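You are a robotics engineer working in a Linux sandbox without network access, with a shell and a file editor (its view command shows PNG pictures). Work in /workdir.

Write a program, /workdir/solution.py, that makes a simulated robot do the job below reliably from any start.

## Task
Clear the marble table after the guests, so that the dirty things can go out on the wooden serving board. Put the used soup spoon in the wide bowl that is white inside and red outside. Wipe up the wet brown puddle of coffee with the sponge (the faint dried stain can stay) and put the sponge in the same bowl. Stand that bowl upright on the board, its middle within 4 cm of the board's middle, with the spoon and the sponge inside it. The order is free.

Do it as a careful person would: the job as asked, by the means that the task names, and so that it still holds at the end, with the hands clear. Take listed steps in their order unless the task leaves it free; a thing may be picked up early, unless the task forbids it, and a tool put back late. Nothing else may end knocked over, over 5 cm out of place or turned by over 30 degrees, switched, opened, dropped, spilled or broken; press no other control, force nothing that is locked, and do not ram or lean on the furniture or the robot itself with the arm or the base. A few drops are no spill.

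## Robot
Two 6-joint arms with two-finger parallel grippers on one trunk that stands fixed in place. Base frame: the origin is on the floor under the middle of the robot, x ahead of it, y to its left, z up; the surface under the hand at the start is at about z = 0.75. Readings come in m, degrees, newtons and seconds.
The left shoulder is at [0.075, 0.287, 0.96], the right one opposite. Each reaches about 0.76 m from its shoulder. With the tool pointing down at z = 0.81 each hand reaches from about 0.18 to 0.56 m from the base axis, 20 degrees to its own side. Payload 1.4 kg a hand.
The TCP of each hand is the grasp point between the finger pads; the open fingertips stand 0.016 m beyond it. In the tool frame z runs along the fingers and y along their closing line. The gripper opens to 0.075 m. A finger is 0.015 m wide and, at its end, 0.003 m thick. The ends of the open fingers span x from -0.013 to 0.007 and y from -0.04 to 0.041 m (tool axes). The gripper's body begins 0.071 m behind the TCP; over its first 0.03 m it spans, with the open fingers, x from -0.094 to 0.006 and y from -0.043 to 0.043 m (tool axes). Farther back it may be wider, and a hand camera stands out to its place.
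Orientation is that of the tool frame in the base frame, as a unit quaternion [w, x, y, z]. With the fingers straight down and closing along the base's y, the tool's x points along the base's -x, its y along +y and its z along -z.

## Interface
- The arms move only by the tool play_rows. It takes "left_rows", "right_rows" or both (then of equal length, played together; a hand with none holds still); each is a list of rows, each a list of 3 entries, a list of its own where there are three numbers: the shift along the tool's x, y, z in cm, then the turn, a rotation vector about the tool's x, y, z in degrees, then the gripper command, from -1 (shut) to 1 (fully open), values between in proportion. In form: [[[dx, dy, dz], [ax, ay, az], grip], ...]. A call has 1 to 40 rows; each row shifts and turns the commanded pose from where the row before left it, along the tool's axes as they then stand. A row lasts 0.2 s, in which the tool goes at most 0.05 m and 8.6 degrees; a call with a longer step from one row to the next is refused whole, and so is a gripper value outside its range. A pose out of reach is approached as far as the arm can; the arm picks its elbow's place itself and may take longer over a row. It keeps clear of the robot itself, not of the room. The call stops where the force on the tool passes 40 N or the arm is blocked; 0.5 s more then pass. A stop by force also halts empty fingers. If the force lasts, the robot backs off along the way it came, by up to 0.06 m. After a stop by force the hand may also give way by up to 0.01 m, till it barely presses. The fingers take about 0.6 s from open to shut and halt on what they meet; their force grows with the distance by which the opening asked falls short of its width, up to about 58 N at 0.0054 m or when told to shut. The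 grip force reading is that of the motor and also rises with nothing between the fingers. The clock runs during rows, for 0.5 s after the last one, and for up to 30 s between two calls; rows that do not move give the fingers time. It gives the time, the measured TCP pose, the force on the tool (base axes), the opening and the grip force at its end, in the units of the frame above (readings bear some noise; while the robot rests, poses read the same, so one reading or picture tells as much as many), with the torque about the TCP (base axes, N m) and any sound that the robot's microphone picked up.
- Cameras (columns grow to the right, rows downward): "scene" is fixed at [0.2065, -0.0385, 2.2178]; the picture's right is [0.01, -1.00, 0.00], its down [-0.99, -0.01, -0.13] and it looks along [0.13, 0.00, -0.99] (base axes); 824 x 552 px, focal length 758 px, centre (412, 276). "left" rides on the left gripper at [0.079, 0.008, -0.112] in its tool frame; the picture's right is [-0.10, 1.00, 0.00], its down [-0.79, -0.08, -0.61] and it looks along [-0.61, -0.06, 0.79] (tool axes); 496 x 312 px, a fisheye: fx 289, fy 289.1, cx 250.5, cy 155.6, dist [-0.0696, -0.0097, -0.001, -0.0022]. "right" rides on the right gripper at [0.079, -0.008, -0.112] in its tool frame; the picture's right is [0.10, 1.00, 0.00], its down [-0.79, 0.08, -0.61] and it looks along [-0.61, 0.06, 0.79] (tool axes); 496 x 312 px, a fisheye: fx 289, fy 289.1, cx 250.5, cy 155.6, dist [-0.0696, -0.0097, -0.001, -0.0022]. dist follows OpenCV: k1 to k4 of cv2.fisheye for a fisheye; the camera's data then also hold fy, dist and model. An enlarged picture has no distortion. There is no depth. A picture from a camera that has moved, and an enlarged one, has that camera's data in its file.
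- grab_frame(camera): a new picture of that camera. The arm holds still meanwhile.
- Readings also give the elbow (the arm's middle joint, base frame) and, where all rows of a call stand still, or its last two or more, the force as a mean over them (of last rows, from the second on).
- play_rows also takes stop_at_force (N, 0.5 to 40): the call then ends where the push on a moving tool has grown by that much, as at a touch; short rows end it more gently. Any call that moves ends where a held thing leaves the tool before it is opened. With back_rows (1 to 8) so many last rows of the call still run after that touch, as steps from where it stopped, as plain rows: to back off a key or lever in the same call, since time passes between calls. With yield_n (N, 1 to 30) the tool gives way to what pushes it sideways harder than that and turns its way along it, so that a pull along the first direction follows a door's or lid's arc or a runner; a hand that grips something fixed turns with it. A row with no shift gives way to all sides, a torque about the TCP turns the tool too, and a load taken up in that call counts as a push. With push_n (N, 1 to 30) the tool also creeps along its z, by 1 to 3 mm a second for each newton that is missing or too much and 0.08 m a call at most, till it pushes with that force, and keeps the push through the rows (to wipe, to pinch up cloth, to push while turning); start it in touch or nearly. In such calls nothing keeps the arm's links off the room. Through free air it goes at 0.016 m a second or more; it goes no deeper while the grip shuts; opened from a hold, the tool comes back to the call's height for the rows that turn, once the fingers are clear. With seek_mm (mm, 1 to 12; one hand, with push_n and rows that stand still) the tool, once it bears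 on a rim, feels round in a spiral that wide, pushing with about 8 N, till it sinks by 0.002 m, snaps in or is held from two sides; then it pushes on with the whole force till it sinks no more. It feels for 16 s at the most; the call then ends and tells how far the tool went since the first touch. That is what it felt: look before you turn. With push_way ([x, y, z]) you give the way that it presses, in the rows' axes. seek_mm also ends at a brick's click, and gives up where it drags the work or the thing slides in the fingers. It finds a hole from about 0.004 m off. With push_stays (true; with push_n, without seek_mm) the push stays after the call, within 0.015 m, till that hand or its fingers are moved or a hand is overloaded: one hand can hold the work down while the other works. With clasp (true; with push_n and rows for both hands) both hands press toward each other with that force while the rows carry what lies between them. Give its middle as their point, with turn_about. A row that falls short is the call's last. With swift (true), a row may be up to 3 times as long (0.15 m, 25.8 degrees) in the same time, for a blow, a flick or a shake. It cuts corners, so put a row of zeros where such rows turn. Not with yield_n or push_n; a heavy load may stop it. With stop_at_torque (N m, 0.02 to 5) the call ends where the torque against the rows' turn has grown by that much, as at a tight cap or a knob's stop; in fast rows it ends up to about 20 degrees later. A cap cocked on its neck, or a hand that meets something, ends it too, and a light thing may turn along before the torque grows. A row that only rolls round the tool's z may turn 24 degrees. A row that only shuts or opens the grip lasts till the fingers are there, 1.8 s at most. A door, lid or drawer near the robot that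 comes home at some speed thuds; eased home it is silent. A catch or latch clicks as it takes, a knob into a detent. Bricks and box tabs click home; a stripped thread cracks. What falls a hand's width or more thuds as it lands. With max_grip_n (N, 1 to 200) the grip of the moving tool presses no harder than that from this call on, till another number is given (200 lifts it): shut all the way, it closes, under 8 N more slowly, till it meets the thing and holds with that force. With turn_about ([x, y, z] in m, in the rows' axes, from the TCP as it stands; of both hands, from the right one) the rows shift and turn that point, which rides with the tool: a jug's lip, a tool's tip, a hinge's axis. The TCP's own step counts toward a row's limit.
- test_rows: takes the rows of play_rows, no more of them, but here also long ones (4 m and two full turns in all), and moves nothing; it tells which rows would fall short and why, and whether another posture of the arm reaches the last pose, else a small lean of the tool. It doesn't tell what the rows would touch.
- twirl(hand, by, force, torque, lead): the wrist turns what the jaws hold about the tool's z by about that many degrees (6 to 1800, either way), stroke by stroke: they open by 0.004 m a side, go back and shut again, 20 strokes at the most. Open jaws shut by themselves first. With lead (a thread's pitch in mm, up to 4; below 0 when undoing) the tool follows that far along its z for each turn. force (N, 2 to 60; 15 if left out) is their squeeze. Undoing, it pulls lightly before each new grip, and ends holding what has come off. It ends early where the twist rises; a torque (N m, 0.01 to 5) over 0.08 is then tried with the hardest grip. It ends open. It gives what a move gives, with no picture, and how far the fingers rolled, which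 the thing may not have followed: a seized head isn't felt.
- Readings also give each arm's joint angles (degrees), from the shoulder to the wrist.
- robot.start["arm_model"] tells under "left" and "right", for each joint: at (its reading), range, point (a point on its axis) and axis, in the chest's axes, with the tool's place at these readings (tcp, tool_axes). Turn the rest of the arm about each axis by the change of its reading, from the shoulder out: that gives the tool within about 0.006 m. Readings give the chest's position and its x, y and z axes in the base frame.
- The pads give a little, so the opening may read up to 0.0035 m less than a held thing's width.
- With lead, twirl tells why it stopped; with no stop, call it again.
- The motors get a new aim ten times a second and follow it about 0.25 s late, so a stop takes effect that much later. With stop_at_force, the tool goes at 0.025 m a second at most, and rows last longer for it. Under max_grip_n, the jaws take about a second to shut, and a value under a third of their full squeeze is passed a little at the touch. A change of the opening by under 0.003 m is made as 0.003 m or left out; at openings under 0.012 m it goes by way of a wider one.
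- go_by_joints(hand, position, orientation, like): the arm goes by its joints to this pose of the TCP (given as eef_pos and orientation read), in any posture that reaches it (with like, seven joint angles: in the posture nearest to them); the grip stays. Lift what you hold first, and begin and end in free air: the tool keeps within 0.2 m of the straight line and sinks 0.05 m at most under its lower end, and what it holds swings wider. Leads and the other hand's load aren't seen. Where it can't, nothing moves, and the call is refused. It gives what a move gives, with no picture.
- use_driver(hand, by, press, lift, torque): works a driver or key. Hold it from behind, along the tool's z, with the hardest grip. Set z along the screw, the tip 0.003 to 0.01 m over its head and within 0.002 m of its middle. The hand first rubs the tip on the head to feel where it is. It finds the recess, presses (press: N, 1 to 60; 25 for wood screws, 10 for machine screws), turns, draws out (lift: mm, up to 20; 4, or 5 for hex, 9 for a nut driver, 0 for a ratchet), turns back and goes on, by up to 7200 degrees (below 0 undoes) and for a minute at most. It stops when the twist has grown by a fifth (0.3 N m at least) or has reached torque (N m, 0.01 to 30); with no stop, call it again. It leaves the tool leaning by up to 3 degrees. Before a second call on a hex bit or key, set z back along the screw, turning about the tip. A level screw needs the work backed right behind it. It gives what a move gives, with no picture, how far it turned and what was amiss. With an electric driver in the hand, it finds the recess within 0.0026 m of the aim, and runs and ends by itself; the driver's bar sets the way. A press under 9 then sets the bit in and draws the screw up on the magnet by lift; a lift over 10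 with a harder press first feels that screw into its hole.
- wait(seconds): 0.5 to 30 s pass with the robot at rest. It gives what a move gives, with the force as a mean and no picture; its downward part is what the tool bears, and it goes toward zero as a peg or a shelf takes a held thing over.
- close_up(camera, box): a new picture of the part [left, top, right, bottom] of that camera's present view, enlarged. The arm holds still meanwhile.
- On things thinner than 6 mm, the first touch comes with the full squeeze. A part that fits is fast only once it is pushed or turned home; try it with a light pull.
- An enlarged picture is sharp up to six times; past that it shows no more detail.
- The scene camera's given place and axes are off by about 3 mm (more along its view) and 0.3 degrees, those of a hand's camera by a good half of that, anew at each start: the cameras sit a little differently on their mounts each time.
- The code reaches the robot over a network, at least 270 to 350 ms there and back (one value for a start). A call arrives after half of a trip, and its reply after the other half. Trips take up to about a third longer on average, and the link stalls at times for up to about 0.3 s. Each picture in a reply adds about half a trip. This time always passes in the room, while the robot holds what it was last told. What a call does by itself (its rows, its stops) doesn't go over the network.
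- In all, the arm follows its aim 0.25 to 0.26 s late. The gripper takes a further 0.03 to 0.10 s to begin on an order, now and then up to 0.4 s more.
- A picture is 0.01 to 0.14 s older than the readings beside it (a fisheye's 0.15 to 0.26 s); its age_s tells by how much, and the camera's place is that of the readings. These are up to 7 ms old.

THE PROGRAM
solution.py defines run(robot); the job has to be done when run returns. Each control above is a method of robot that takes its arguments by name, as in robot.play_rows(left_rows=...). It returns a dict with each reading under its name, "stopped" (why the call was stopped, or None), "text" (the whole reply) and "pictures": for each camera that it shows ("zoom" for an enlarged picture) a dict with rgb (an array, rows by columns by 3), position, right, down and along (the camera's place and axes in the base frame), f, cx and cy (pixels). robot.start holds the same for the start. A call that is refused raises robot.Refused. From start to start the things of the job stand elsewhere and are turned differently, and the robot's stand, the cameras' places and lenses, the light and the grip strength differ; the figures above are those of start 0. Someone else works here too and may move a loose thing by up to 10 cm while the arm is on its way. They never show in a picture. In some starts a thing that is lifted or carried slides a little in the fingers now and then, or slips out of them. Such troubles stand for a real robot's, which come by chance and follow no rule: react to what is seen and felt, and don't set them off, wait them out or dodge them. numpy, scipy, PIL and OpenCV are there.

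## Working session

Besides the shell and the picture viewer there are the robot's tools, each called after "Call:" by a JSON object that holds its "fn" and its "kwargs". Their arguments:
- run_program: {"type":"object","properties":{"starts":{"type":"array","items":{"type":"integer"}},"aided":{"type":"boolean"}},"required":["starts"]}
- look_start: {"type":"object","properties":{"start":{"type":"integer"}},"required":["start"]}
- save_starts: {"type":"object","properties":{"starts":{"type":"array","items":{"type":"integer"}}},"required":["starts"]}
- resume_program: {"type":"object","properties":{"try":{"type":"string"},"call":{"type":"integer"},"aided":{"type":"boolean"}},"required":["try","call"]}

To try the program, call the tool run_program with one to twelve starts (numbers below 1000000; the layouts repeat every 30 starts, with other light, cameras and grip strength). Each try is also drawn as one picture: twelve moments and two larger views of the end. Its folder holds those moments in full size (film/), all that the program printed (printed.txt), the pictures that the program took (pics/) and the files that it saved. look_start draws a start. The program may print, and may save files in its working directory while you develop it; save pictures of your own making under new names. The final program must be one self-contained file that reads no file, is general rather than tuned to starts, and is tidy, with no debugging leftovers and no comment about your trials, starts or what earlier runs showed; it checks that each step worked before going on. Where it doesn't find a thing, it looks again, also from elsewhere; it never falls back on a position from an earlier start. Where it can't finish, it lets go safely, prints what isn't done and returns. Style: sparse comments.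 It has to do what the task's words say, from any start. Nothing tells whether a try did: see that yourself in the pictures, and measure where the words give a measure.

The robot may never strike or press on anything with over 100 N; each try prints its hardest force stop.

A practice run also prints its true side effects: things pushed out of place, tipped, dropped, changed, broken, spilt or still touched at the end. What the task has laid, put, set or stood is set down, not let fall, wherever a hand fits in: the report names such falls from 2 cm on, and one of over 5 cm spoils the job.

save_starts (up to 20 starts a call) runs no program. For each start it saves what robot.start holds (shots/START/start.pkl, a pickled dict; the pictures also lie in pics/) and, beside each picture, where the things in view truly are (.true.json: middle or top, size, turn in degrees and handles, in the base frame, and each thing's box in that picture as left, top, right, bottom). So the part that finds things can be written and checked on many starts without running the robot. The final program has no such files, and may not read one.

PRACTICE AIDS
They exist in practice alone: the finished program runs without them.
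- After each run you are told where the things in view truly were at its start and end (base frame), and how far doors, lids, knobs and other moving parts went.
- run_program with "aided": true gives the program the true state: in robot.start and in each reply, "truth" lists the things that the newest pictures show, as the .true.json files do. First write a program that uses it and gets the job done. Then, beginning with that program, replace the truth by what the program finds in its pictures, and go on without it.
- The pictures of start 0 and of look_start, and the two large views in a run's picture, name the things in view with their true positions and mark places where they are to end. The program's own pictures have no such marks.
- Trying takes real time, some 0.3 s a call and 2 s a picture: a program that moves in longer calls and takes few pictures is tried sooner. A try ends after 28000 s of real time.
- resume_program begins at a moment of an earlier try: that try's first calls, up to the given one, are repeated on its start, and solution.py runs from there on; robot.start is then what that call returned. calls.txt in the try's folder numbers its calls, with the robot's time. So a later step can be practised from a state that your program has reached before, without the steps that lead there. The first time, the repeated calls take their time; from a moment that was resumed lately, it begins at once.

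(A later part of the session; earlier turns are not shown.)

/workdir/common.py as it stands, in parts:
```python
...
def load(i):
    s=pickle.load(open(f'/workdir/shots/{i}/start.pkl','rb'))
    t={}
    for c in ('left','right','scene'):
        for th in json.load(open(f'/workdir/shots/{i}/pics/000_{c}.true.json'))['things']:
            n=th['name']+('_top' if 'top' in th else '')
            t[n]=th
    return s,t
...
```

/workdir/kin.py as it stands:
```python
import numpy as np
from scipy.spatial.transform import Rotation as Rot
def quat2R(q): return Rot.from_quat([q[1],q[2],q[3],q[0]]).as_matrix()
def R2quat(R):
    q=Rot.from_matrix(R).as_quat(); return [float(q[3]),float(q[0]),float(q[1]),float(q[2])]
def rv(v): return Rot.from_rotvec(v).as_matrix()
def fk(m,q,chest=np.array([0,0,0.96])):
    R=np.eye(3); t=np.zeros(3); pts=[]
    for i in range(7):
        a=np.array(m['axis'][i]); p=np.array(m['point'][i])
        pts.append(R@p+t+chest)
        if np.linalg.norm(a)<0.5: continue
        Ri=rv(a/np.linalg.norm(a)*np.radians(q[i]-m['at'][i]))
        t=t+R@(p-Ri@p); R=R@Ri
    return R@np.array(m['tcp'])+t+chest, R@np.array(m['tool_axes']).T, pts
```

View /workdir/view/h.png

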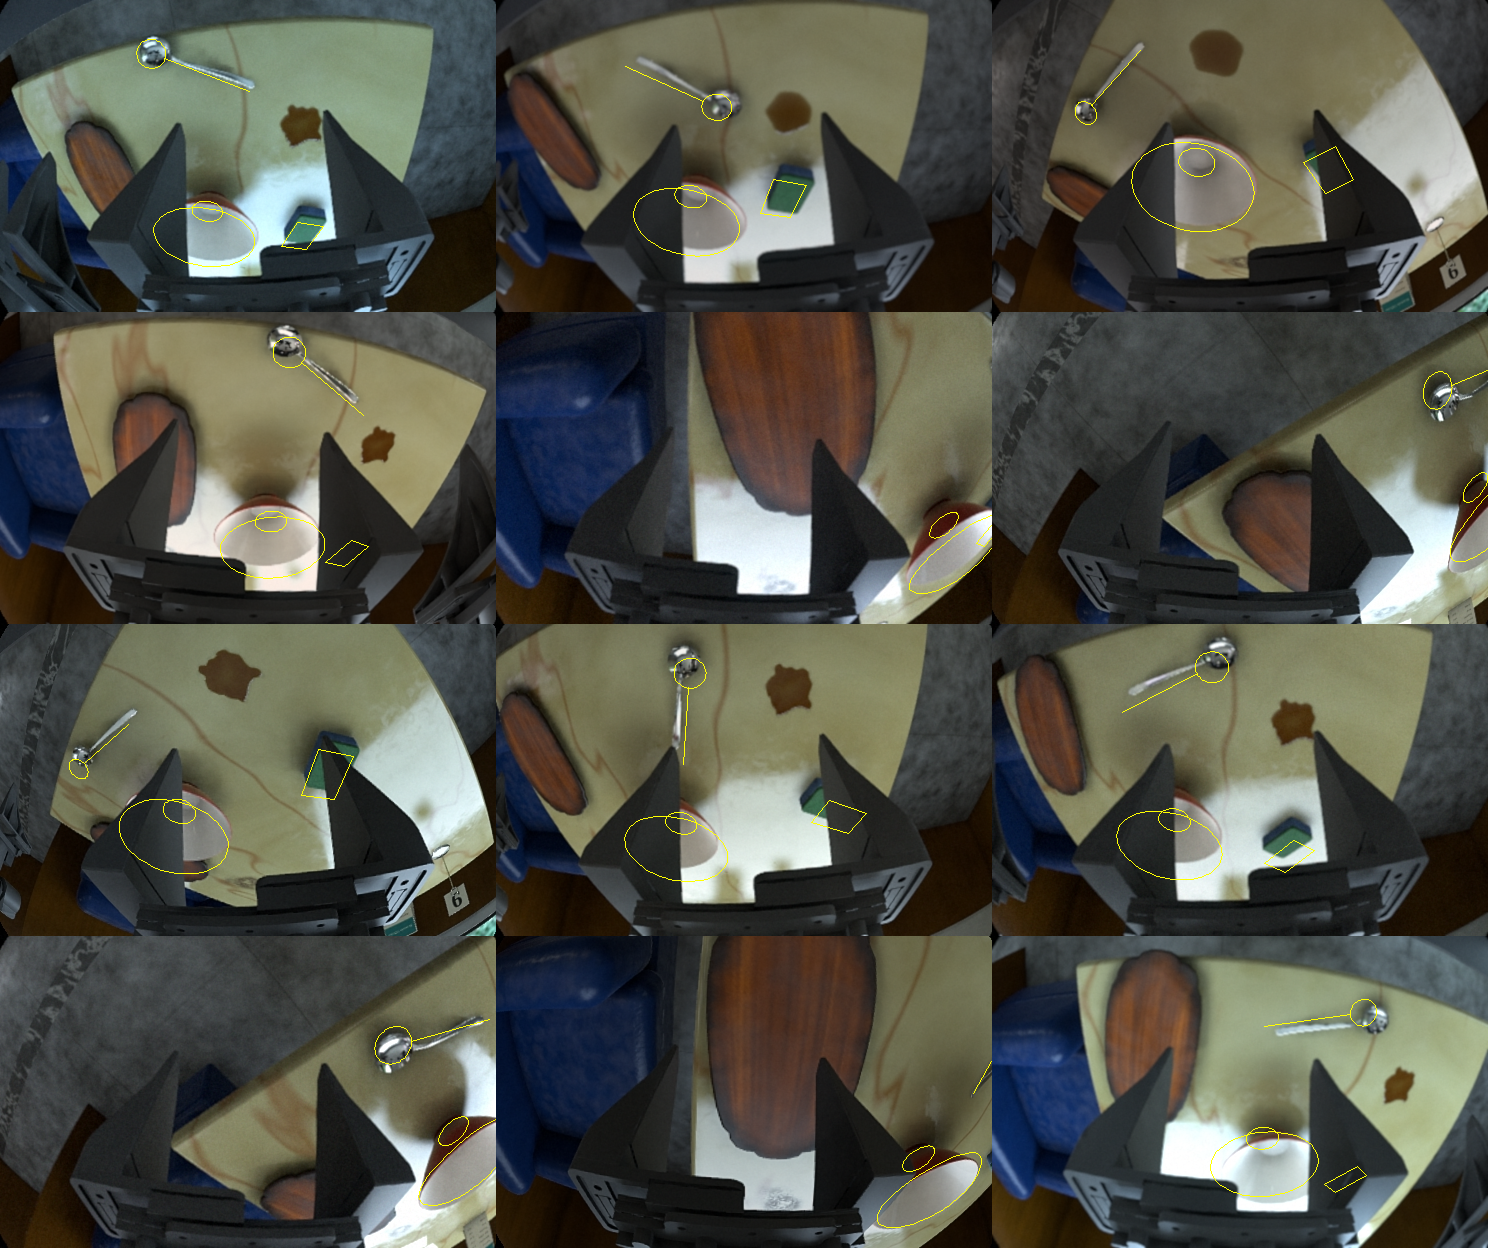

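```bash
cd /workdir; mkdir -p dev; cat > dev/base.py <<'E'
import numpy as np
import cv2
from scipy.spatial.transform import Rotation as Rot

TABLE = 0.75
UP = np.array([0.0, 0.0, 1.0])
DOWN = np.diag([-1.0, 1.0, -1.0])
SIDE = {'left': 1, 'right': -1}
UPPER, FORE, FORE_BEND = 0.264, np.hypot(0.245, 0.06), np.arctan2(0.06, 0.245)
WRIST, HAND, CRANK = 0.074, 0.1663, 0.044
Q_MIN = np.radians([-148, -88, 2, -88, -88, -118])
Q_MAX = np.radians([173, 118, 175, 88, 88, 118])

def turn(v):
    return Rot.from_rotvec(v).as_matrix()

def rz(a):
    c, s = np.cos(a), np.sin(a)
    return np.array([[c, -s, 0], [s, c, 0], [0, 0, 1.0]])

def ry(a):
    c, s = np.cos(a), np.sin(a)
    return np.array([[c, 0, s], [0, 1.0, 0], [-s, 0, c]])

def rx(a):
    c, s = np.cos(a), np.sin(a)
    return np.array([[1.0, 0, 0], [0, c, -s], [0, s, c]])

def aim(yaw, pitch=0.0, lean=0.0):
    return rz(yaw) @ rx(lean) @ ry(-pitch) @ DOWN

def wrap(a):
    return (a + np.pi) % (2 * np.pi) - np.pi

def foot(hand):
    return np.array([0.06, 0.3 * SIDE[hand], 0.96])

def fk(hand, q):
    a = q[1] + q[2] - np.pi / 2
    pitch = a + q[3]
    arm = (np.array([0.02, 0, 0]) + UPPER * ry(q[1])[:, 2] + FORE * ry(a - FORE_BEND)[:, 0]
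           + WRIST * ry(pitch)[:, 0])
    R = rz(q[0]) @ ry(pitch - np.pi / 2) @ rx(q[4]) @ rz(q[5]) @ DOWN
    return foot(hand) + rz(q[0]) @ arm + R @ [CRANK, 0, HAND], R

def ik(hand, p, R):
    w = p - R @ [CRANK, 0, HAND] - foot(hand)
    q0 = np.arctan2(w[1], w[0])
    M = rz(-q0) @ R @ DOWN
    q4 = np.arcsin(np.clip(-M[1, 2], -1, 1))
    q5 = np.arctan2(M[1, 0], M[1, 1])
    pitch = np.arctan2(M[0, 2], M[2, 2]) + np.pi / 2
    r = np.hypot(w[0], w[1]) - 0.02 - WRIST * np.cos(pitch)
    z = w[2] + WRIST * np.sin(pitch)
    d = np.hypot(r, z)
    inner = np.arccos(np.clip((UPPER ** 2 + FORE ** 2 - d * d) / (2 * UPPER * FORE), -1, 1))
    q1 = np.arctan2(r, z) - np.arccos(np.clip((UPPER ** 2 + d * d - FORE ** 2) / (2 * UPPER * d), -1, 1))
    q2 = np.pi - inner + FORE_BEND
    q = np.array([q0, q1, q2, wrap(pitch - q1 - q2 + np.pi / 2), q4, q5])
    return q, min(UPPER + FORE - d, 0.2 * np.min(q - Q_MIN), 0.2 * np.min(Q_MAX - q))

def project(cam, P):
    d = np.asarray(P, float) - cam['position']
    x, y, z = d @ cam['right'], d @ cam['down'], d @ cam['along']
    if cam.get('model') == 'fisheye':
        r = np.hypot(x, y) + 1e-9
        t = np.arctan2(r, z)
        t = t * np.polyval([*cam['dist'][::-1], 1], t * t)
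        return np.stack([cam['cx'] + cam['f'] * t * x / r, cam['cy'] + cam['fy'] * t * y / r], -1)
    return np.stack([cam['cx'] + cam['f'] * x / z, cam['cy'] + cam['f'] * y / z], -1)

class Arm:
    def __init__(self, robot, hand):
        self.robot, self.hand, self.grip = robot, hand, 1.0
        self.read(robot.start)
        self.cp, self.cR = self.p.copy(), self.R.copy()

    def read(self, r):
        h = self.hand
        w, x, y, z = r[h + '_orientation']
        self.p, self.R = np.array(r[h + '_eef_pos']), Rot.from_quat([x, y, z, w]).as_matrix()
        self.width, self.force = r[h + '_width'], np.array(r[h + '_ft_force'])
        self.reply = r

    def play(self, poses, grip=None, **opts):
        self.grip = self.grip if grip is None else grip
        for i in range(0, len(poses), 40):
            rows = []
            for p, R in poses[i:i + 40]:
                shift = self.cR.T @ (p - self.cp) * 100
                spin = Rot.from_matrix(self.cR.T @ R).as_rotvec(degrees=True)
                rows.append([shift.tolist(), spin.tolist(), float(self.grip)])
                self.cp, self.cR = np.array(p, float), R
            r = self.robot.play_rows(**{self.hand + '_rows': rows}, **opts)
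            self.read(r)
            if r['stopped']:
                self.cp, self.cR = self.p.copy(), self.R.copy()
                return r['stopped']

    def segment(self, a, b, step):
        spin = Rot.from_matrix(a[1].T @ b[1]).as_rotvec()
        n = int(max(np.linalg.norm(b[0] - a[0]) / step, np.linalg.norm(spin) / min(0.14, 5 * step))) + 1
        return [(a[0] + (b[0] - a[0]) * k / n, a[1] @ turn(spin * k / n)) for k in range(1, n + 1)]

    def line(self, p, R=None, step=0.03, grip=None, **opts):
        R = self.cR if R is None else R
        return self.play(self.segment((self.cp, self.cR), (np.array(p, float), R), step), grip, **opts)

    def swing(self, p, R, step=0.04, grip=None, **opts):
        qa, qb = ik(self.hand, self.cp, self.cR)[0], ik(self.hand, np.array(p, float), R)[0]
        n = int(max(1.3 * np.linalg.norm(p - self.cp) / step, np.abs(qb - qa).max() / (2.6 * step))) + 1
        poses = [(self.cp, self.cR)]
        for k in range(1, n + 1):
            poses += self.segment(poses[-1], fk(self.hand, qa + (qb - qa) * k / n), 0.048)
        return self.play(poses[1:], grip, **opts)

    def jaws(self, width, **opts):
        return self.play([(self.cp, self.cR)], np.clip(width / 0.0375 - 1, -1, 1), **opts)

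    def log(self, tag, stop=None):
        r = self.reply; h = self.hand
        e = np.degrees(Rot.from_matrix(self.R @ self.cR.T).as_rotvec())
        print(f"[{r['time']:.1f}] {h} {tag}: p {self.p.round(4)} p-cmd {((self.p-self.cp)*1000).round(1)} rot {e.round(1)} F {self.force} T {r[h+'_ft_torque']} w {self.width} gf {r[h+'_grip_force']} stop {r['stopped']}", {k: v for k, v in r.items() if 'sound' in k or 'heard' in k or 'short' in k} or '')

def truth(r):
    return {t['name'].split()[-1] + ('_top' if 'top' in t else ''): t for t in r['truth']}

def zoom(robot, cam, P, half):
    u, v = project(cam, P)
    w = half * cam['f'] / np.linalg.norm(np.array(P) - cam['position'])
    box = [int(max(0, u - w)), int(max(0, v - w)), int(min(824, u + w)), int(min(552, v + w))]
    return robot.close_up(camera='scene', box=box)
E
python3 -c "
import sys; sys.path.insert(0,'dev')
from base import *
import kin, common
s,t=common.load(0)
rng=np.random.default_rng(0)
for h in ('left','right'):
  for k in range(4):
    q=np.array([rng.uniform(-60,60),rng.uniform(0,80),0,rng.uniform(30,120),rng.uniform(0,80),rng.uniform(50,130),rng.uniform(-110,110)])
    p,R,_=kin.fk(s['arm_model'][h],q)
    qq,m=ik(h,p,R); p2,R2=fk(h,qq)
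    print(h,q.round(1),np.degrees(qq).round(1),round(m,3),np.abs(p2-p).max().round(5),np.abs(R2-R).max().round(5))
"
cat > dev/e2.py <<'E'
def run(robot):
    L,Rr=Arm(robot,'left'),Arm(robot,'right')
    cam=robot.start['pictures']['scene']
    Rr.swing(np.array([0.2,-0.45,1.0]),aim(-0.8)); Rr.log('park')
    import pickle
    out=[]
    for roll,w in ((0,.075),(0,0),(-90,0),(-90,.075)):
        R=aim(-0.62,np.pi/2)@rz(np.radians(roll))
        p=np.array([0.52,-0.03,1.1])
        print(ik('left',p,R))
        L.swing(p,R,grip=w/.0375-1); L.log('pose')
        L.jaws(w)
        z=zoom(robot,cam,p-0.1*R[:,2],0.2)
        out.append((L.p,L.R,z['pictures']['zoom']))
    pickle.dump(out,open('hand.pkl','wb'))
E
cat dev/base.py dev/e2.py > solution.py
```

```text
left [ 16.4  21.6   0.   33.7   1.3 115.1  90.8] [-16.4  21.6  33.6   1.4  25.1  90.8] 0.008 0.0 4e-05
left [  12.8   58.4    0.    78.9   74.8  115.3 -109.4] [ -12.8   58.4   78.9   74.8   25.3 -109.4] 0.03 0.0 4e-05
left [ 42.9   2.7   0.   95.7  14.1 119.1   9.1] [-42.9   2.7  95.7  14.1  29.1   9.1] 0.126 0.0 4e-05
left [-24.   33.8   0.   32.5   9.9 103.6  32.4] [24.  33.8 32.5 10.  13.7 32.4] 0.007 1e-05 4e-05
right [ 13.8  30.7   0.  119.7  78.5 104.8  33.1] [ 13.9  30.7 119.7  78.5 -14.8 -33.1] 0.033 0.0 2e-05
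right [ 22.6  31.1   0.   42.2  57.7  92.  -41.7] [22.6 31.1 42.2 57.7 -2.  41.8] 0.016 0.0 2e-05
right [ -1.7  71.2   0.  114.1  28.6  95.7 -39.2] [ -1.7  71.2 114.1  28.6  -5.7  39.2] 0.164 0.0 2e-05
right [11.3 27.   0.  65.2 71.2 68.2 27.1] [ 11.3  27.   65.2  71.2  21.8 -27.1] 0.051 0.0 2e-05
```

Call:
{"fn": "run_program", "kwargs": {"starts": [6], "aided": true}}

```text
start 6: the program ran to its end; ended at 21 s after 13 calls; force stops 0; side effects: dish sponge was laid on the spill, not wiped over it; picture: runs/003_start6/film.png
truly, at the start (base frame, m): soup spoon middle [0.339, -0.037, 0.759], turned -57.0 degrees; noodle bowl middle [0.499, 0.083, 0.792], turned -46.0 degrees; sponge middle [0.525, 0.309, 0.766]; wooden serving board top [0.624, -0.173, 0.768], turned 43.0 degrees; wooden serving board middle [0.624, -0.173, 0.759], turned 43.0 degrees
truly, at the end (base frame, m): soup spoon middle [0.339, -0.037, 0.759], turned -57.0 degrees; noodle bowl middle [0.499, 0.083, 0.792], turned -46.0 degrees; sponge middle [0.525, 0.309, 0.766]; wooden serving board top [0.624, -0.173, 0.768], turned 43.0 degrees; wooden serving board middle [0.624, -0.173, 0.759], turned 43.0 degrees
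[2.5] right park: p [ 0.2022 -0.451   1.0005] p-cmd [ 2.2 -1.   0.5] rot [-0.5  0.1  0.3] F [ 2.9 -3.1  2.6] T [0.0, -0.01, -0.04] w 0.075 gf 0.1 stop None 
(array([-6.23260701e-01,  2.45297468e-01,  1.85554002e+00, -5.30041163e-01,
        3.26070148e-03,  1.99661089e-19]), np.float64(0.15932729427421333))
[7.3] left pose: p [ 0.5199 -0.0269  1.1041] p-cmd [-0.1  3.1  4.1] rot [-0.5  0.3  0.5] F [-2.4  3.   0.8] T [-0.06, 0.03, 0.04] w 0.075 gf 0.1 stop None 
(array([-6.23260701e-01,  2.45297468e-01,  1.85554002e+00, -5.30041163e-01,
        3.26070148e-03,  1.99661089e-19]), np.float64(0.15932729427421333))
[10.2] left pose: p [ 0.5201 -0.0267  1.1039] p-cmd [0.1 3.3 3.9] rot [-0.4 -0.2  0.3] F [0.2 0.9 0.9] T [0.02, 0.05, 0.05] w 0.0 gf 39.6 stop None 
(array([-0.51361592,  0.31434231,  1.95256984, -0.69611582, -0.10638408,
        1.57079633]), np.float64(0.09773843811168251))
[15.8] left pose: p [ 0.5188 -0.0307  1.1045] p-cmd [-1.2 -0.7  4.5] rot [ 0.2 -0.5  0.1] F [ 2.5 -1.7  2.2] T [0.06, -0.02, 0.01] w 0.0 gf 38.7 stop None 
(array([-0.51361592,  0.31434231,  1.95256984, -0.69611582, -0.10638408,
        1.57079633]), np.float64(0.09773843811168251))
[19.1] left pose: p [ 0.5189 -0.0305  1.1042] p-cmd [-1.1 -0.5  4.2] rot [ 0.2 -0.5  0.1] F [-0.3 -0.3  0.7] T [0.08, -0.01, -0.02] w 0.075 gf 0.0 stop None
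```

```bash
cd /workdir; ls runs/003_start6; python3 -c "
import sys; sys.path.insert(0,'dev')
from base import *
import pickle
out=pickle.load(open('runs/003_start6/hand.pkl','rb'))
ims=[]
for k,(p,R,c) in enumerate(out):
    a=np.arange(-0.27,0.04,0.0004); b=np.arange(-0.13,0.12,0.0004)
    A,B=np.meshgrid(a,b)
    ax=1 if k<2 else 0
    P=p+A[...,None]*R[:,2]+B[...,None]*R[:,ax]
    uv=project(c,P).astype(np.float32)
    im=cv2.remap(c['rgb'],uv[...,0],uv[...,1],1)[...,::-1]
    im=(255*(im/255.)**0.55).astype(np.uint8).copy()
    for x in np.arange(-0.26,0.04,0.02):
        u=int((x+0.27)/0.0004); im[::4,u]=(0,255,255); cv2.putText(im,str(round(x*100)),(u,12),0,0.4,(0,0,255))
    for x in np.arange(-0.12,0.12,0.02):
        u=int((x+0.13)/0.0004); im[u,::4]=(0,255,255); cv2.putText(im,str(round(x*100)),(0,u),0,0.4,(0,0,255))
    ims.append(im)
cv2.imwrite('view/z.png',np.vstack([np.hstack(ims[:2]),np.hstack(ims[2:])]))
"
```

```text
calls.txt
film
film.png
hand.pkl
pics
printed.txt
solution.py
```

View /workdir/view/z.png

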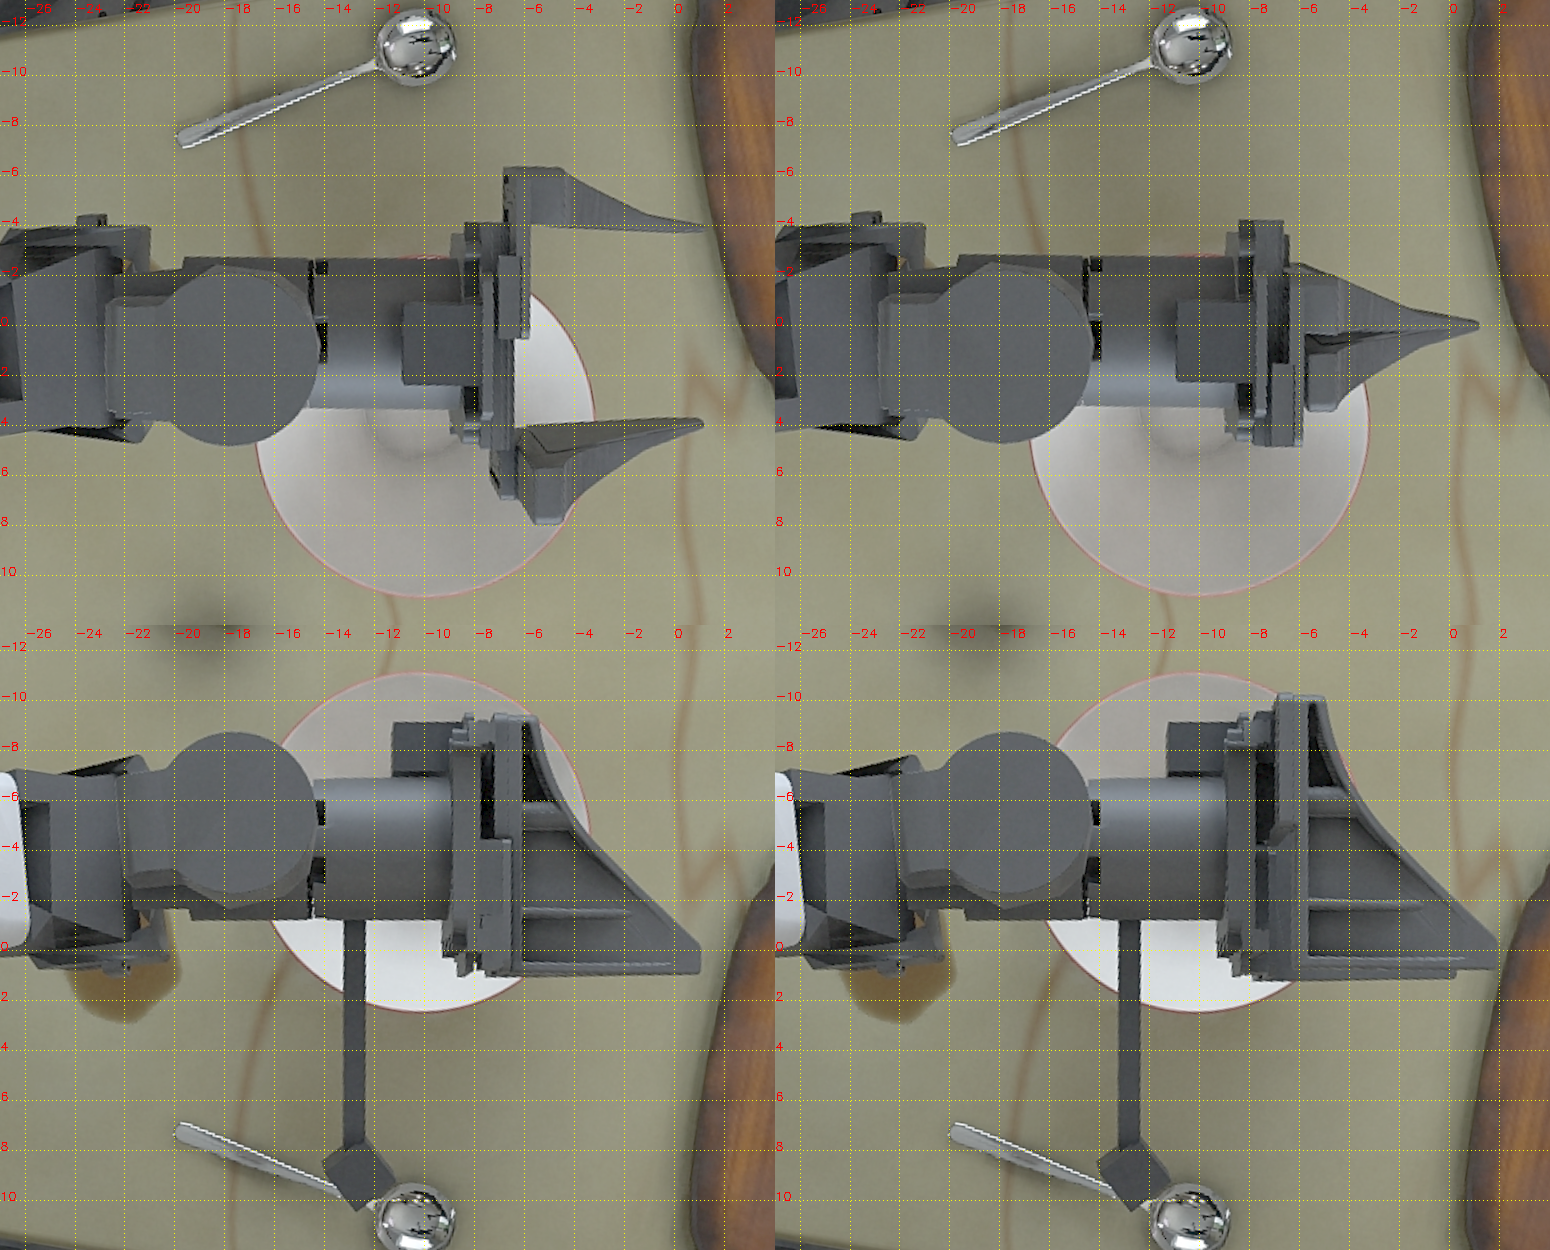

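```bash
cd /workdir; cat > dev/e3.py <<'E'
def run(robot):
    L,Rr=Arm(robot,'left'),Arm(robot,'right')
    T=truth(robot.start)
    cam=robot.start['pictures']['scene']
    Rr.swing(np.array([0.2,-0.45,1.0]),aim(-0.8)); Rr.log('park')
    R=aim(np.radians(-45),np.radians(35)); p=np.array([0.47,0.16,0.80])
    print(ik('left',p,R))
    L.swing(p+[0,0,.1],R); L.line(p); L.log('pose')
    robot.grab_frame(camera='left')
    robot.close_up(camera='left',box=[130,20,370,230])
    L.line(p+[0,0,.1])
    R=aim(np.radians(-120),np.radians(30)); p=np.array([0.39,0.1,0.80])
    print(ik('left',p,R))
    L.swing(p+[0,0,.1],R); L.line(p); L.log('pose')
    robot.grab_frame(camera='left')
    L.line(p+[0,0,.1])
    L.swing(np.array([0.2,0.45,1.0]),aim(0.8))
    R=aim(np.radians(35),np.radians(35)); p=np.array([0.28,-0.04,0.80])
    print(ik('right',p,R))
    Rr.swing(p+[0,0,.1],R); Rr.line(p); Rr.log('pose')
    robot.grab_frame(camera='right')
    robot.close_up(camera='right',box=[130,20,370,230])
    Rr.line(p+[0,0,.1])
E
cat dev/base.py dev/e3.py > solution.py
```

```text
(no output)
```

Call:
{"fn": "run_program", "kwargs": {"starts": [1], "aided": true}}

```text
start 1: the program ran to its end; ended at 34 s after 16 calls; force stops 0; side effects: dish sponge was laid on the spill, not wiped over it; picture: runs/004_start1/film.png
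truly, at the start (base frame, m): soup spoon middle [0.352, 0.027, 0.759], turned -54.0 degrees; noodle bowl middle [0.628, 0.006, 0.792], turned 126.0 degrees; sponge middle [0.688, 0.264, 0.766]; wooden serving board top [0.446, -0.249, 0.768], turned 2.0 degrees; wooden serving board middle [0.446, -0.249, 0.759], turned 2.0 degrees
truly, at the end (base frame, m): soup spoon middle [0.352, 0.027, 0.759], turned -54.0 degrees; noodle bowl middle [0.628, 0.006, 0.792], turned 126.0 degrees; sponge middle [0.688, 0.264, 0.766]; wooden serving board top [0.446, -0.249, 0.768], turned 2.0 degrees; wooden serving board middle [0.446, -0.249, 0.759], turned 2.0 degrees
[3.7] right park: p [ 0.2008 -0.4498  0.9994] p-cmd [ 0.8  0.2 -0.6] rot [-0.1  0.6  0. ] F [ 3.4 -0.6  0.8] T [-0.05, 0.07, -0.08] w 0.075 gf 0.1 stop None 
(array([-0.26033504,  0.5200102 ,  2.00060413,  0.07624345, -0.29163158,
       -0.44307162]), np.float64(0.18727831647310683))
[8.3] left pose: p [0.473  0.1599 0.8046] p-cmd [ 3.  -0.1  4.6] rot [-0.1 -0.6  0.3] F [ 0.2 -0.6  1.4] T [0.08, 0.12, -0.02] w 0.075 gf 0.0 stop None 
(array([-0.4283952 ,  0.63643514,  1.72715024,  0.83283509, -0.52098625,
       -1.68061763]), np.float64(0.07577417685248866))
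[15.7] left pose: p [0.3926 0.1013 0.805 ] p-cmd [2.6 1.3 5. ] rot [ 0.2 -0.7  0.5] F [-1.9  0.5  2.4] T [0.1, 0.04, 0.02] w 0.075 gf 0.0 stop None 
(array([ 0.92188675,  0.23357616,  2.45356897, -0.13351765, -0.17644648,
       -0.25747519]), np.float64(0.1201514439830242))
[31.5] right pose: p [ 0.2813 -0.037   0.825 ] p-cmd [ 1.3  3.  25. ] rot [ 0.6 -0.4 -0.1] F [-1.1  1.1  2.6] T [-0.05, 0.01, -0.04] w 0.075 gf 0.0 stop None
```

```bash
cd /workdir; ls runs/004_start1/pics; cat > mont.py <<'E'
import sys,cv2,numpy as np
# usage: mont.py out cols height files...
out,cols,H=sys.argv[1],int(sys.argv[2]),int(sys.argv[3])
ims=[]
for f in sys.argv[4:]:
    im=cv2.imread(f); im=cv2.resize(im,(int(im.shape[1]*H/im.shape[0]),H),interpolation=cv2.INTER_AREA if im.shape[0]>H else cv2.INTER_CUBIC)
    cv2.putText(im,'/'.join(f.split('/')[-3::2])[:-4],(3,14),0,0.45,(0,255,255),1)
    ims.append(im)
rows=[np.hstack(ims[i:i+cols]) for i in range(0,len(ims),cols)]
W=max(r.shape[1] for r in rows)
cv2.imwrite(out,np.vstack([np.pad(r,((0,0),(0,W-r.shape[1]),(0,0))) for r in rows]))
E
python3 mont.py view/z.png 3 480 $(ls runs/004_start1/pics/*.png | grep -v 000_)
```

```text
000_left.json
000_left.png
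000_right.json
000_right.png
000_scene.json
000_scene.png
005_left.json
005_left.png
006_zoom.json
006_zoom.png
011_left.json
011_left.png
018_right.json
018_right.png
019_zoom.json
019_zoom.png
```

View /workdir/view/z.png

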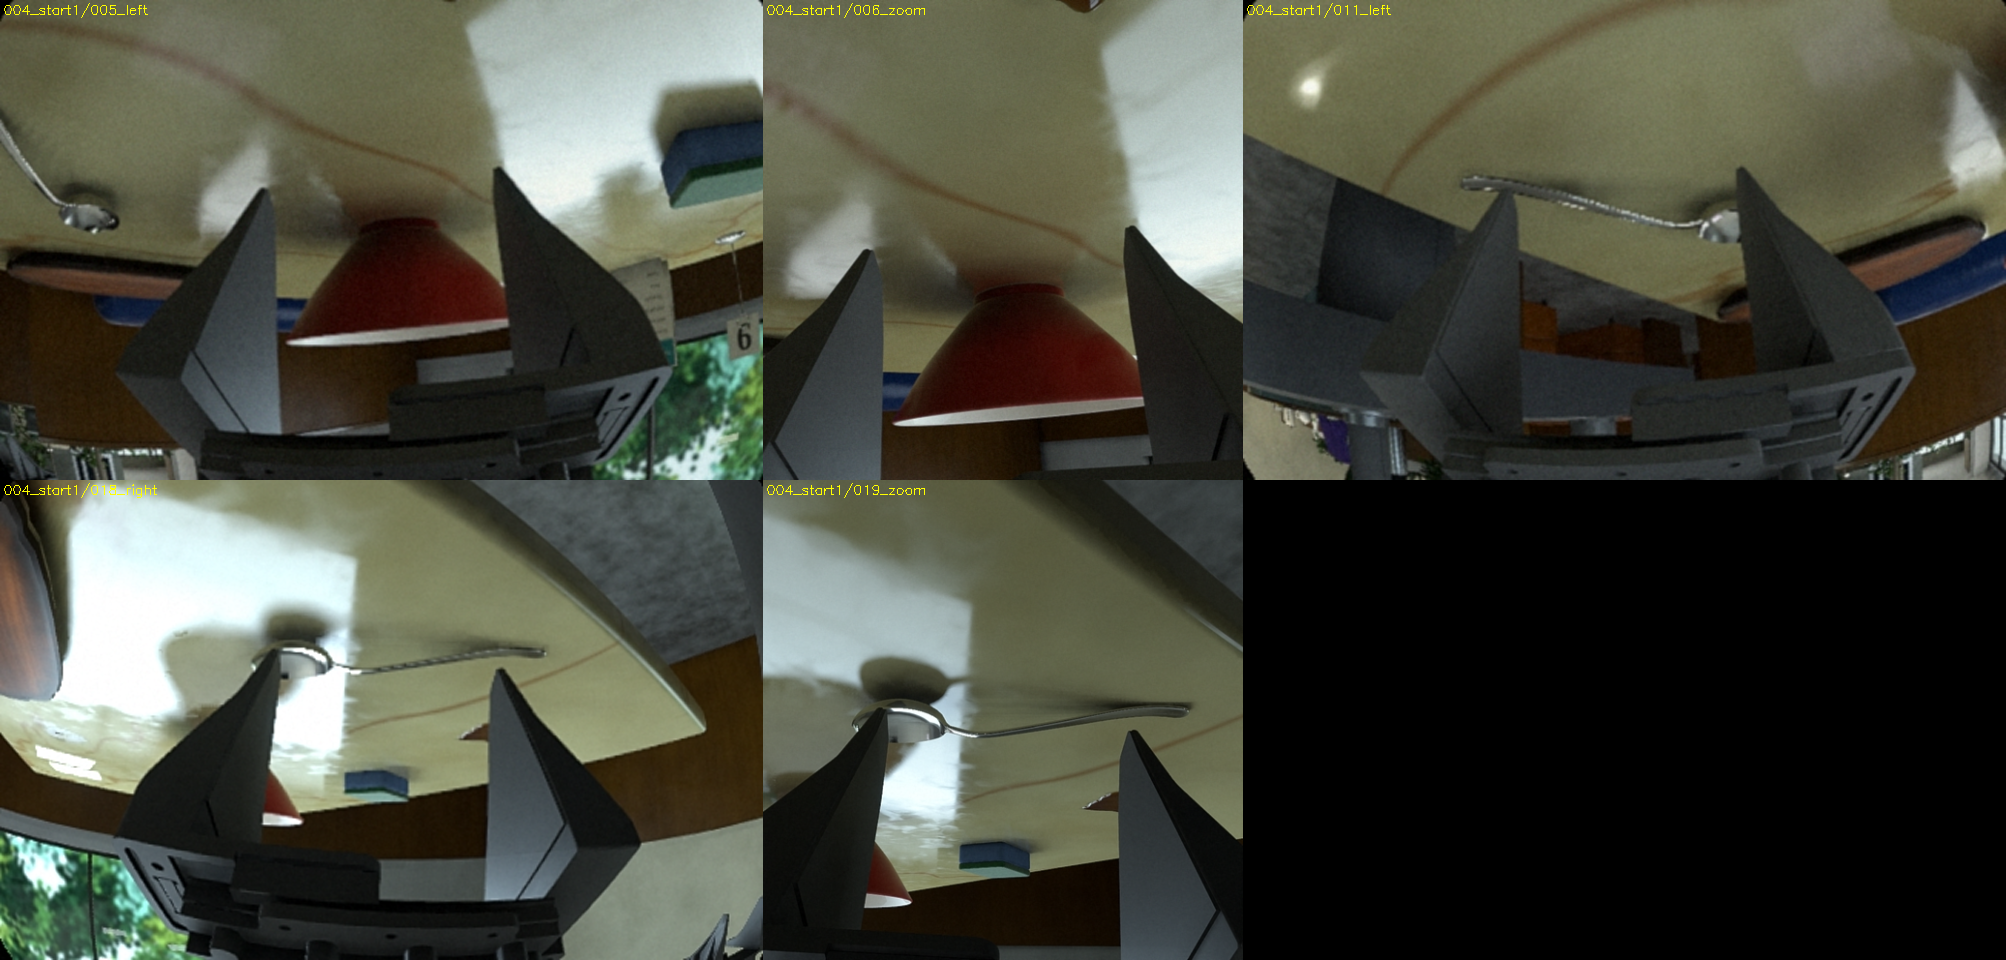

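```bash
cd /workdir; cat > dev/e4.py <<'E'
def pinch(c,az,sgn,base=TABLE,wall=np.radians(33),depth=0.02):
    a=np.array([np.cos(az),np.sin(az),0])
    z=-a*np.sin(wall)-UP*np.cos(wall); x=sgn*np.cross(UP,a)
    R=np.column_stack([x,np.cross(z,x),z])
    return np.array([c[0],c[1],base+.085])+.093*a+depth*z+0.008*x,R
def peek(robot,tag,cam='left'):
    r=robot.grab_frame(camera=cam); T=truth(r)
    print('   ',tag,{k:(v.get('centre'),v.get('tilt'),v.get('yaw')) for k,v in T.items() if k in('bowl','board')})
def run(robot):
    L,Rr=Arm(robot,'left'),Arm(robot,'right')
    T=truth(robot.start)
    c=np.array(T['bowl']['centre']); b=np.array(T['board_top']['top'])
    R=aim(np.radians(-75),np.radians(25)); p=np.array([0.46,0.22,0.86])
    L.swing(np.array([0.3,0.3,1.0]),aim(0));L.swing(p,R); L.log('pose')
    d=c-foot('right'); az=np.arctan2(-d[1],-d[0])
    d=b-foot('right'); az2=np.arctan2(-d[1],-d[0])
    for sgn in (1,-1):
        print(sgn,[(np.degrees(q).round(),m) for q,m in (ik('right',*pinch(c,az,sgn)),ik('right',*pinch(b,az2,sgn,.768)))])
    sgn=1
    p,R=pinch(c,az,sgn)
    Rr.swing(p-0.07*R[:,2]+.02*UP,R,grip=0.2); Rr.log('pre')
    robot.grab_frame(camera='right')
    Rr.line(p,step=0.015); Rr.log('at')
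    robot.grab_frame(camera='right'); peek(robot,'at')
    Rr.jaws(0); Rr.log('shut'); peek(robot,'shut')
    robot.grab_frame(camera='right')
    for k in range(4):
        Rr.line(Rr.cp+.012*UP,step=.005); Rr.log('lift'); peek(robot,'lift')
    p2,R2=pinch(b,az2,sgn,.768)
    Rr.line(p2+.03*UP,R2,step=.012); Rr.log('over'); peek(robot,'over'); peek(robot,'over','scene')
    for k in range(8):
        Rr.line(Rr.cp-.005*UP,step=.005); Rr.log('down'); 
        if k%2: peek(robot,'down')
    Rr.jaws(0.04); Rr.log('open'); peek(robot,'open')
    Rr.line(Rr.cp-0.07*R2[:,2],step=.015); Rr.log('back'); peek(robot,'back')
E
cat dev/base.py dev/e4.py > solution.py
```

```text
(no output)
```

Call:
{"fn": "run_program", "kwargs": {"starts": [0], "aided": true}}

```text
start 0: the program ran to its end; ended at 45 s after 37 calls; force stops 0; side effects: dish sponge was laid on the spill, not wiped over it; picture: runs/005_start0/film.png
truly, at the start (base frame, m): soup spoon middle [0.303, 0.024, 0.759], turned -121.0 degrees; noodle bowl middle [0.596, -0.012, 0.792], turned 85.0 degrees; sponge middle [0.676, 0.177, 0.766]; wooden serving board top [0.52, -0.222, 0.768], turned 176.0 degrees; wooden serving board middle [0.52, -0.222, 0.759], turned 176.0 degrees
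truly, at the end (base frame, m): soup spoon middle [0.303, 0.024, 0.759], turned -121.0 degrees; noodle bowl middle [0.527, -0.213, 0.81], turned 72.0 degrees; sponge middle [0.676, 0.177, 0.766]; wooden serving board top [0.517, -0.242, 0.768], turned 178.0 degrees; wooden serving board middle [0.517, -0.242, 0.759], turned 178.0 degrees
ight over: p [ 0.424  -0.24    0.8471] p-cmd [-16.4   3.6 -19.1] rot [0.6 5.2 1. ] F [ 5.1  3.3 -3.9] T [0.0, 0.28, 0.0] w 0.0122 gf 58.0 stop None 
    over {'bowl': ([0.504, -0.216, 0.814], 6, 73.0), 'board': ([0.517, -0.242, 0.759], 0, 178.0)}
    over {'bowl': ([0.504, -0.216, 0.814], 6, 73.0), 'board': ([0.517, -0.242, 0.759], 0, 178.0)}
[30.7] right down: p [ 0.424  -0.2404  0.8464] p-cmd [-16.4   3.2 -14.8] rot [0.7 4.9 1. ] F [ 1.4  0.8 -1.5] T [0.13, 0.28, 0.2] w 0.0122 gf 57.9 stop None 
[31.9] right down: p [ 0.4242 -0.2406  0.845 ] p-cmd [-16.2   3.  -11.2] rot [0.7 4.3 1. ] F [-1.7  0.8  2. ] T [0.14, 0.22, 0.12] w 0.0122 gf 57.6 stop None 
    down {'bowl': ([0.505, -0.216, 0.813], 5, 73.0), 'board': ([0.517, -0.242, 0.759], 0, 178.0)}
[33.6] right down: p [ 0.4266 -0.2397  0.843 ] p-cmd [-13.8   3.9  -8.2] rot [0.8 3.6 1. ] F [-0.2 -0.8  2.3] T [0.09, 0.21, 0.17] w 0.0122 gf 58.0 stop None 
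[34.8] right down: p [ 0.4301 -0.2397  0.8408] p-cmd [-10.3   3.9  -5.4] rot [1.  2.5 0.9] F [-2.5 -0.5  1.8] T [0.12, 0.17, 0.13] w 0.0122 gf 57.9 stop None 
    down {'bowl': ([0.512, -0.215, 0.813], 4, 72.0), 'board': ([0.517, -0.242, 0.759], 0, 178.0)}
[36.5] right down: p [ 0.4339 -0.2389  0.8388] p-cmd [-6.5  4.7 -2.4] rot [1.1 1.8 0.9] F [-2.3  1.1  2.7] T [0.21, 0.04, 0.13] w 0.0122 gf 58.0 stop None 
[37.7] right down: p [ 0.4369 -0.2383  0.837 ] p-cmd [-3.5  5.3  0.8] rot [1.2 1.  0.8] F [-2.4  0.7  3.4] T [0.21, 0.05, 0.15] w 0.0122 gf 58.0 stop None 
    down {'bowl': ([0.52, -0.214, 0.812], 2, 72.0), 'board': ([0.517, -0.242, 0.759], 0, 178.0)}
[39.4] right down: p [ 0.4387 -0.2379  0.8353] p-cmd [-1.7  5.7  4.1] rot [1.3 0.5 0.8] F [-2.4 -0.1  4.4] T [0.26, -0.03, 0.17] w 0.0122 gf 58.0 stop None 
[40.6] right down: p [ 0.4424 -0.237   0.8328] p-cmd [2.  6.6 6.6] rot [ 1.7 -0.6  0.7] F [-2.3  0.   5.3] T [0.32, 0.15, 0.16] w 0.0122 gf 57.7 stop None 
    down {'bowl': ([0.526, -0.213, 0.811], 1, 72.0), 'board': ([0.517, -0.242, 0.759], 0, 178.0)}
[42.3] right open: p [ 0.442  -0.2397  0.8297] p-cmd [1.6 3.9 3.5] rot [ 0.9 -0.4  0.2] F [ 0.2 -0.2  1.9] T [0.04, 0.08, 0.03] w 0.04 gf 0.0 stop None 
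    open {'bowl': ([0.527, -0.213, 0.81], 0, 72.0), 'board': ([0.517, -0.242, 0.759], 0, 178.0)}
[44.5] right back: p [ 0.4055 -0.2498  0.884 ] p-cmd [ 2.7  0.2 -0.9] rot [ 0.4 -0.4 -0. ] F [ 4.4  0.2 -0.6] T [0.03, -0.03, 0.05] w 0.04 gf 0.0 stop None 
    back {'bowl': ([0.527, -0.213, 0.81], 0, 72.0), 'board': ([0.517, -0.242, 0.759], 0, 178.0)}
```

```bash
cd /workdir; head -22 runs/005_start0/printed.txt; python3 mont.py view/z.png 4 312 $(ls runs/005_start0/pics/*.png | grep -v 000_)
```

```text
[5.4] left pose: p [0.4577 0.2232 0.8616] p-cmd [-2.3  3.2  1.6] rot [ 0.3 -0.   0.8] F [-1.   1.4  0.9] T [0.04, 0.07, 0.05] w 0.0749 gf 0.0 stop None 
1 [(array([33., 40., 98.,  9., -3., 86.]), np.float64(0.11157252281743411)), (array([ 17.,  13., 136.,  -2.,  -4.,  84.]), np.float64(0.11821348007622601))]
-1 [(array([ 24.,  40.,  98.,   9.,   3., -86.]), np.float64(0.11157252281743411)), (array([  3.,  13., 136.,  -2.,   4., -84.]), np.float64(0.11821348007622606))]
[10.8] right pre: p [ 0.4941 -0.0739  0.9018] p-cmd [0.2 2.1 4.9] rot [ 0.5 -0.3  0.2] F [-1.4 -0.5  1.9] T [0.03, 0.12, -0.06] w 0.045 gf 0.2 stop None 
[13.3] right at: p [ 0.5237 -0.0574  0.8199] p-cmd [-3.8  0.5  1.7] rot [-0.1  0.3  0.1] F [-5.1 -3.1  2. ] T [-0.03, 0.06, -0.04] w 0.045 gf 0.0 stop None 
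    at {'bowl': ([0.596, -0.012, 0.792], 0, 85.0), 'board': ([0.52, -0.222, 0.759], 0, 176.0)}
[15.5] right shut: p [ 0.5235 -0.0577  0.8186] p-cmd [-4.   0.2  0.4] rot [-0.   0.6 -0.1] F [-3.9 -2.4  1.3] T [0.07, 0.08, -0.01] w 0.0122 gf 57.8 stop None 
    shut {'bowl': ([0.597, -0.008, 0.794], 3, 89.0), 'board': ([0.52, -0.222, 0.759], 0, 176.0)}
[17.8] right lift: p [ 0.5233 -0.0577  0.82  ] p-cmd [ -4.2   0.2 -10.2] rot [-0.2  1.  -0. ] F [-1.1 -0.3 -3.4] T [0.08, -0.01, -0.03] w 0.0122 gf 58.2 stop None 
    lift {'bowl': ([0.597, -0.008, 0.794], 3, 89.0), 'board': ([0.52, -0.222, 0.759], 0, 176.0)}
[19.7] right lift: p [ 0.5195 -0.0604  0.8232] p-cmd [ -8.   -2.5 -19. ] rot [-0.7  2.2 -0. ] F [ 0.6  0.5 -4.7] T [0.07, 0.03, -0.04] w 0.0122 gf 58.1 stop None 
    lift {'bowl': ([0.592, -0.011, 0.795], 4, 89.0), 'board': ([0.52, -0.222, 0.759], 0, 176.0)}
[21.6] right lift: p [ 0.5148 -0.0638  0.8276] p-cmd [-12.7  -5.9 -26.6] rot [-1.6  3.6 -0.1] F [ 3.8  2.8 -6.6] T [0.02, -0.02, -0.05] w 0.0122 gf 57.7 stop None 
    lift {'bowl': ([0.585, -0.015, 0.795], 5, 89.0), 'board': ([0.52, -0.222, 0.759], 0, 176.0)}
[23.5] right lift: p [ 0.5089 -0.067   0.8324] p-cmd [-18.6  -9.1 -33.8] rot [-2.7  5.3  0.1] F [-0.3 -1.  -5.2] T [-0.04, 0.13, -0.02] w 0.0122 gf 58.0 stop None 
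    lift {'bowl': ([0.579, -0.019, 0.796], 7, 89.0), 'board': ([0.52, -0.222, 0.759], 0, 176.0)}
[28.4] right over: p [ 0.424  -0.24    0.8471] p-cmd [-16.4   3.6 -19.1] rot [0.6 5.2 1. ] F [ 5.1  3.3 -3.9] T [0.0, 0.28, 0.0] w 0.0122 gf 58.0 stop None 
    over {'bowl': ([0.504, -0.216, 0.814], 6, 73.0), 'board': ([0.517, -0.242, 0.759], 0, 178.0)}
    over {'bowl': ([0.504, -0.216, 0.814], 6, 73.0), 'board': ([0.517, -0.242, 0.759], 0, 178.0)}
[30.7] right down: p [ 0.424  -0.2404  0.8464] p-cmd [-16.4   3.2 -14.8] rot [0.7 4.9 1. ] F [ 1.4  0.8 -1.5] T [0.13, 0.28, 0.2] w 0.0122 gf 57.9 stop None 
[31.9] right down: p [ 0.4242 -0.2406  0.845 ] p-cmd [-16.2   3.  -11.2] rot [0.7 4.3 1. ] F [-1.7  0.8  2. ] T [0.14, 0.22, 0.12] w 0.0122 gf 57.6 stop None 
    down {'bowl': ([0.505, -0.216, 0.813], 5, 73.0), 'board': ([0.517, -0.242, 0.759], 0, 178.0)}
```

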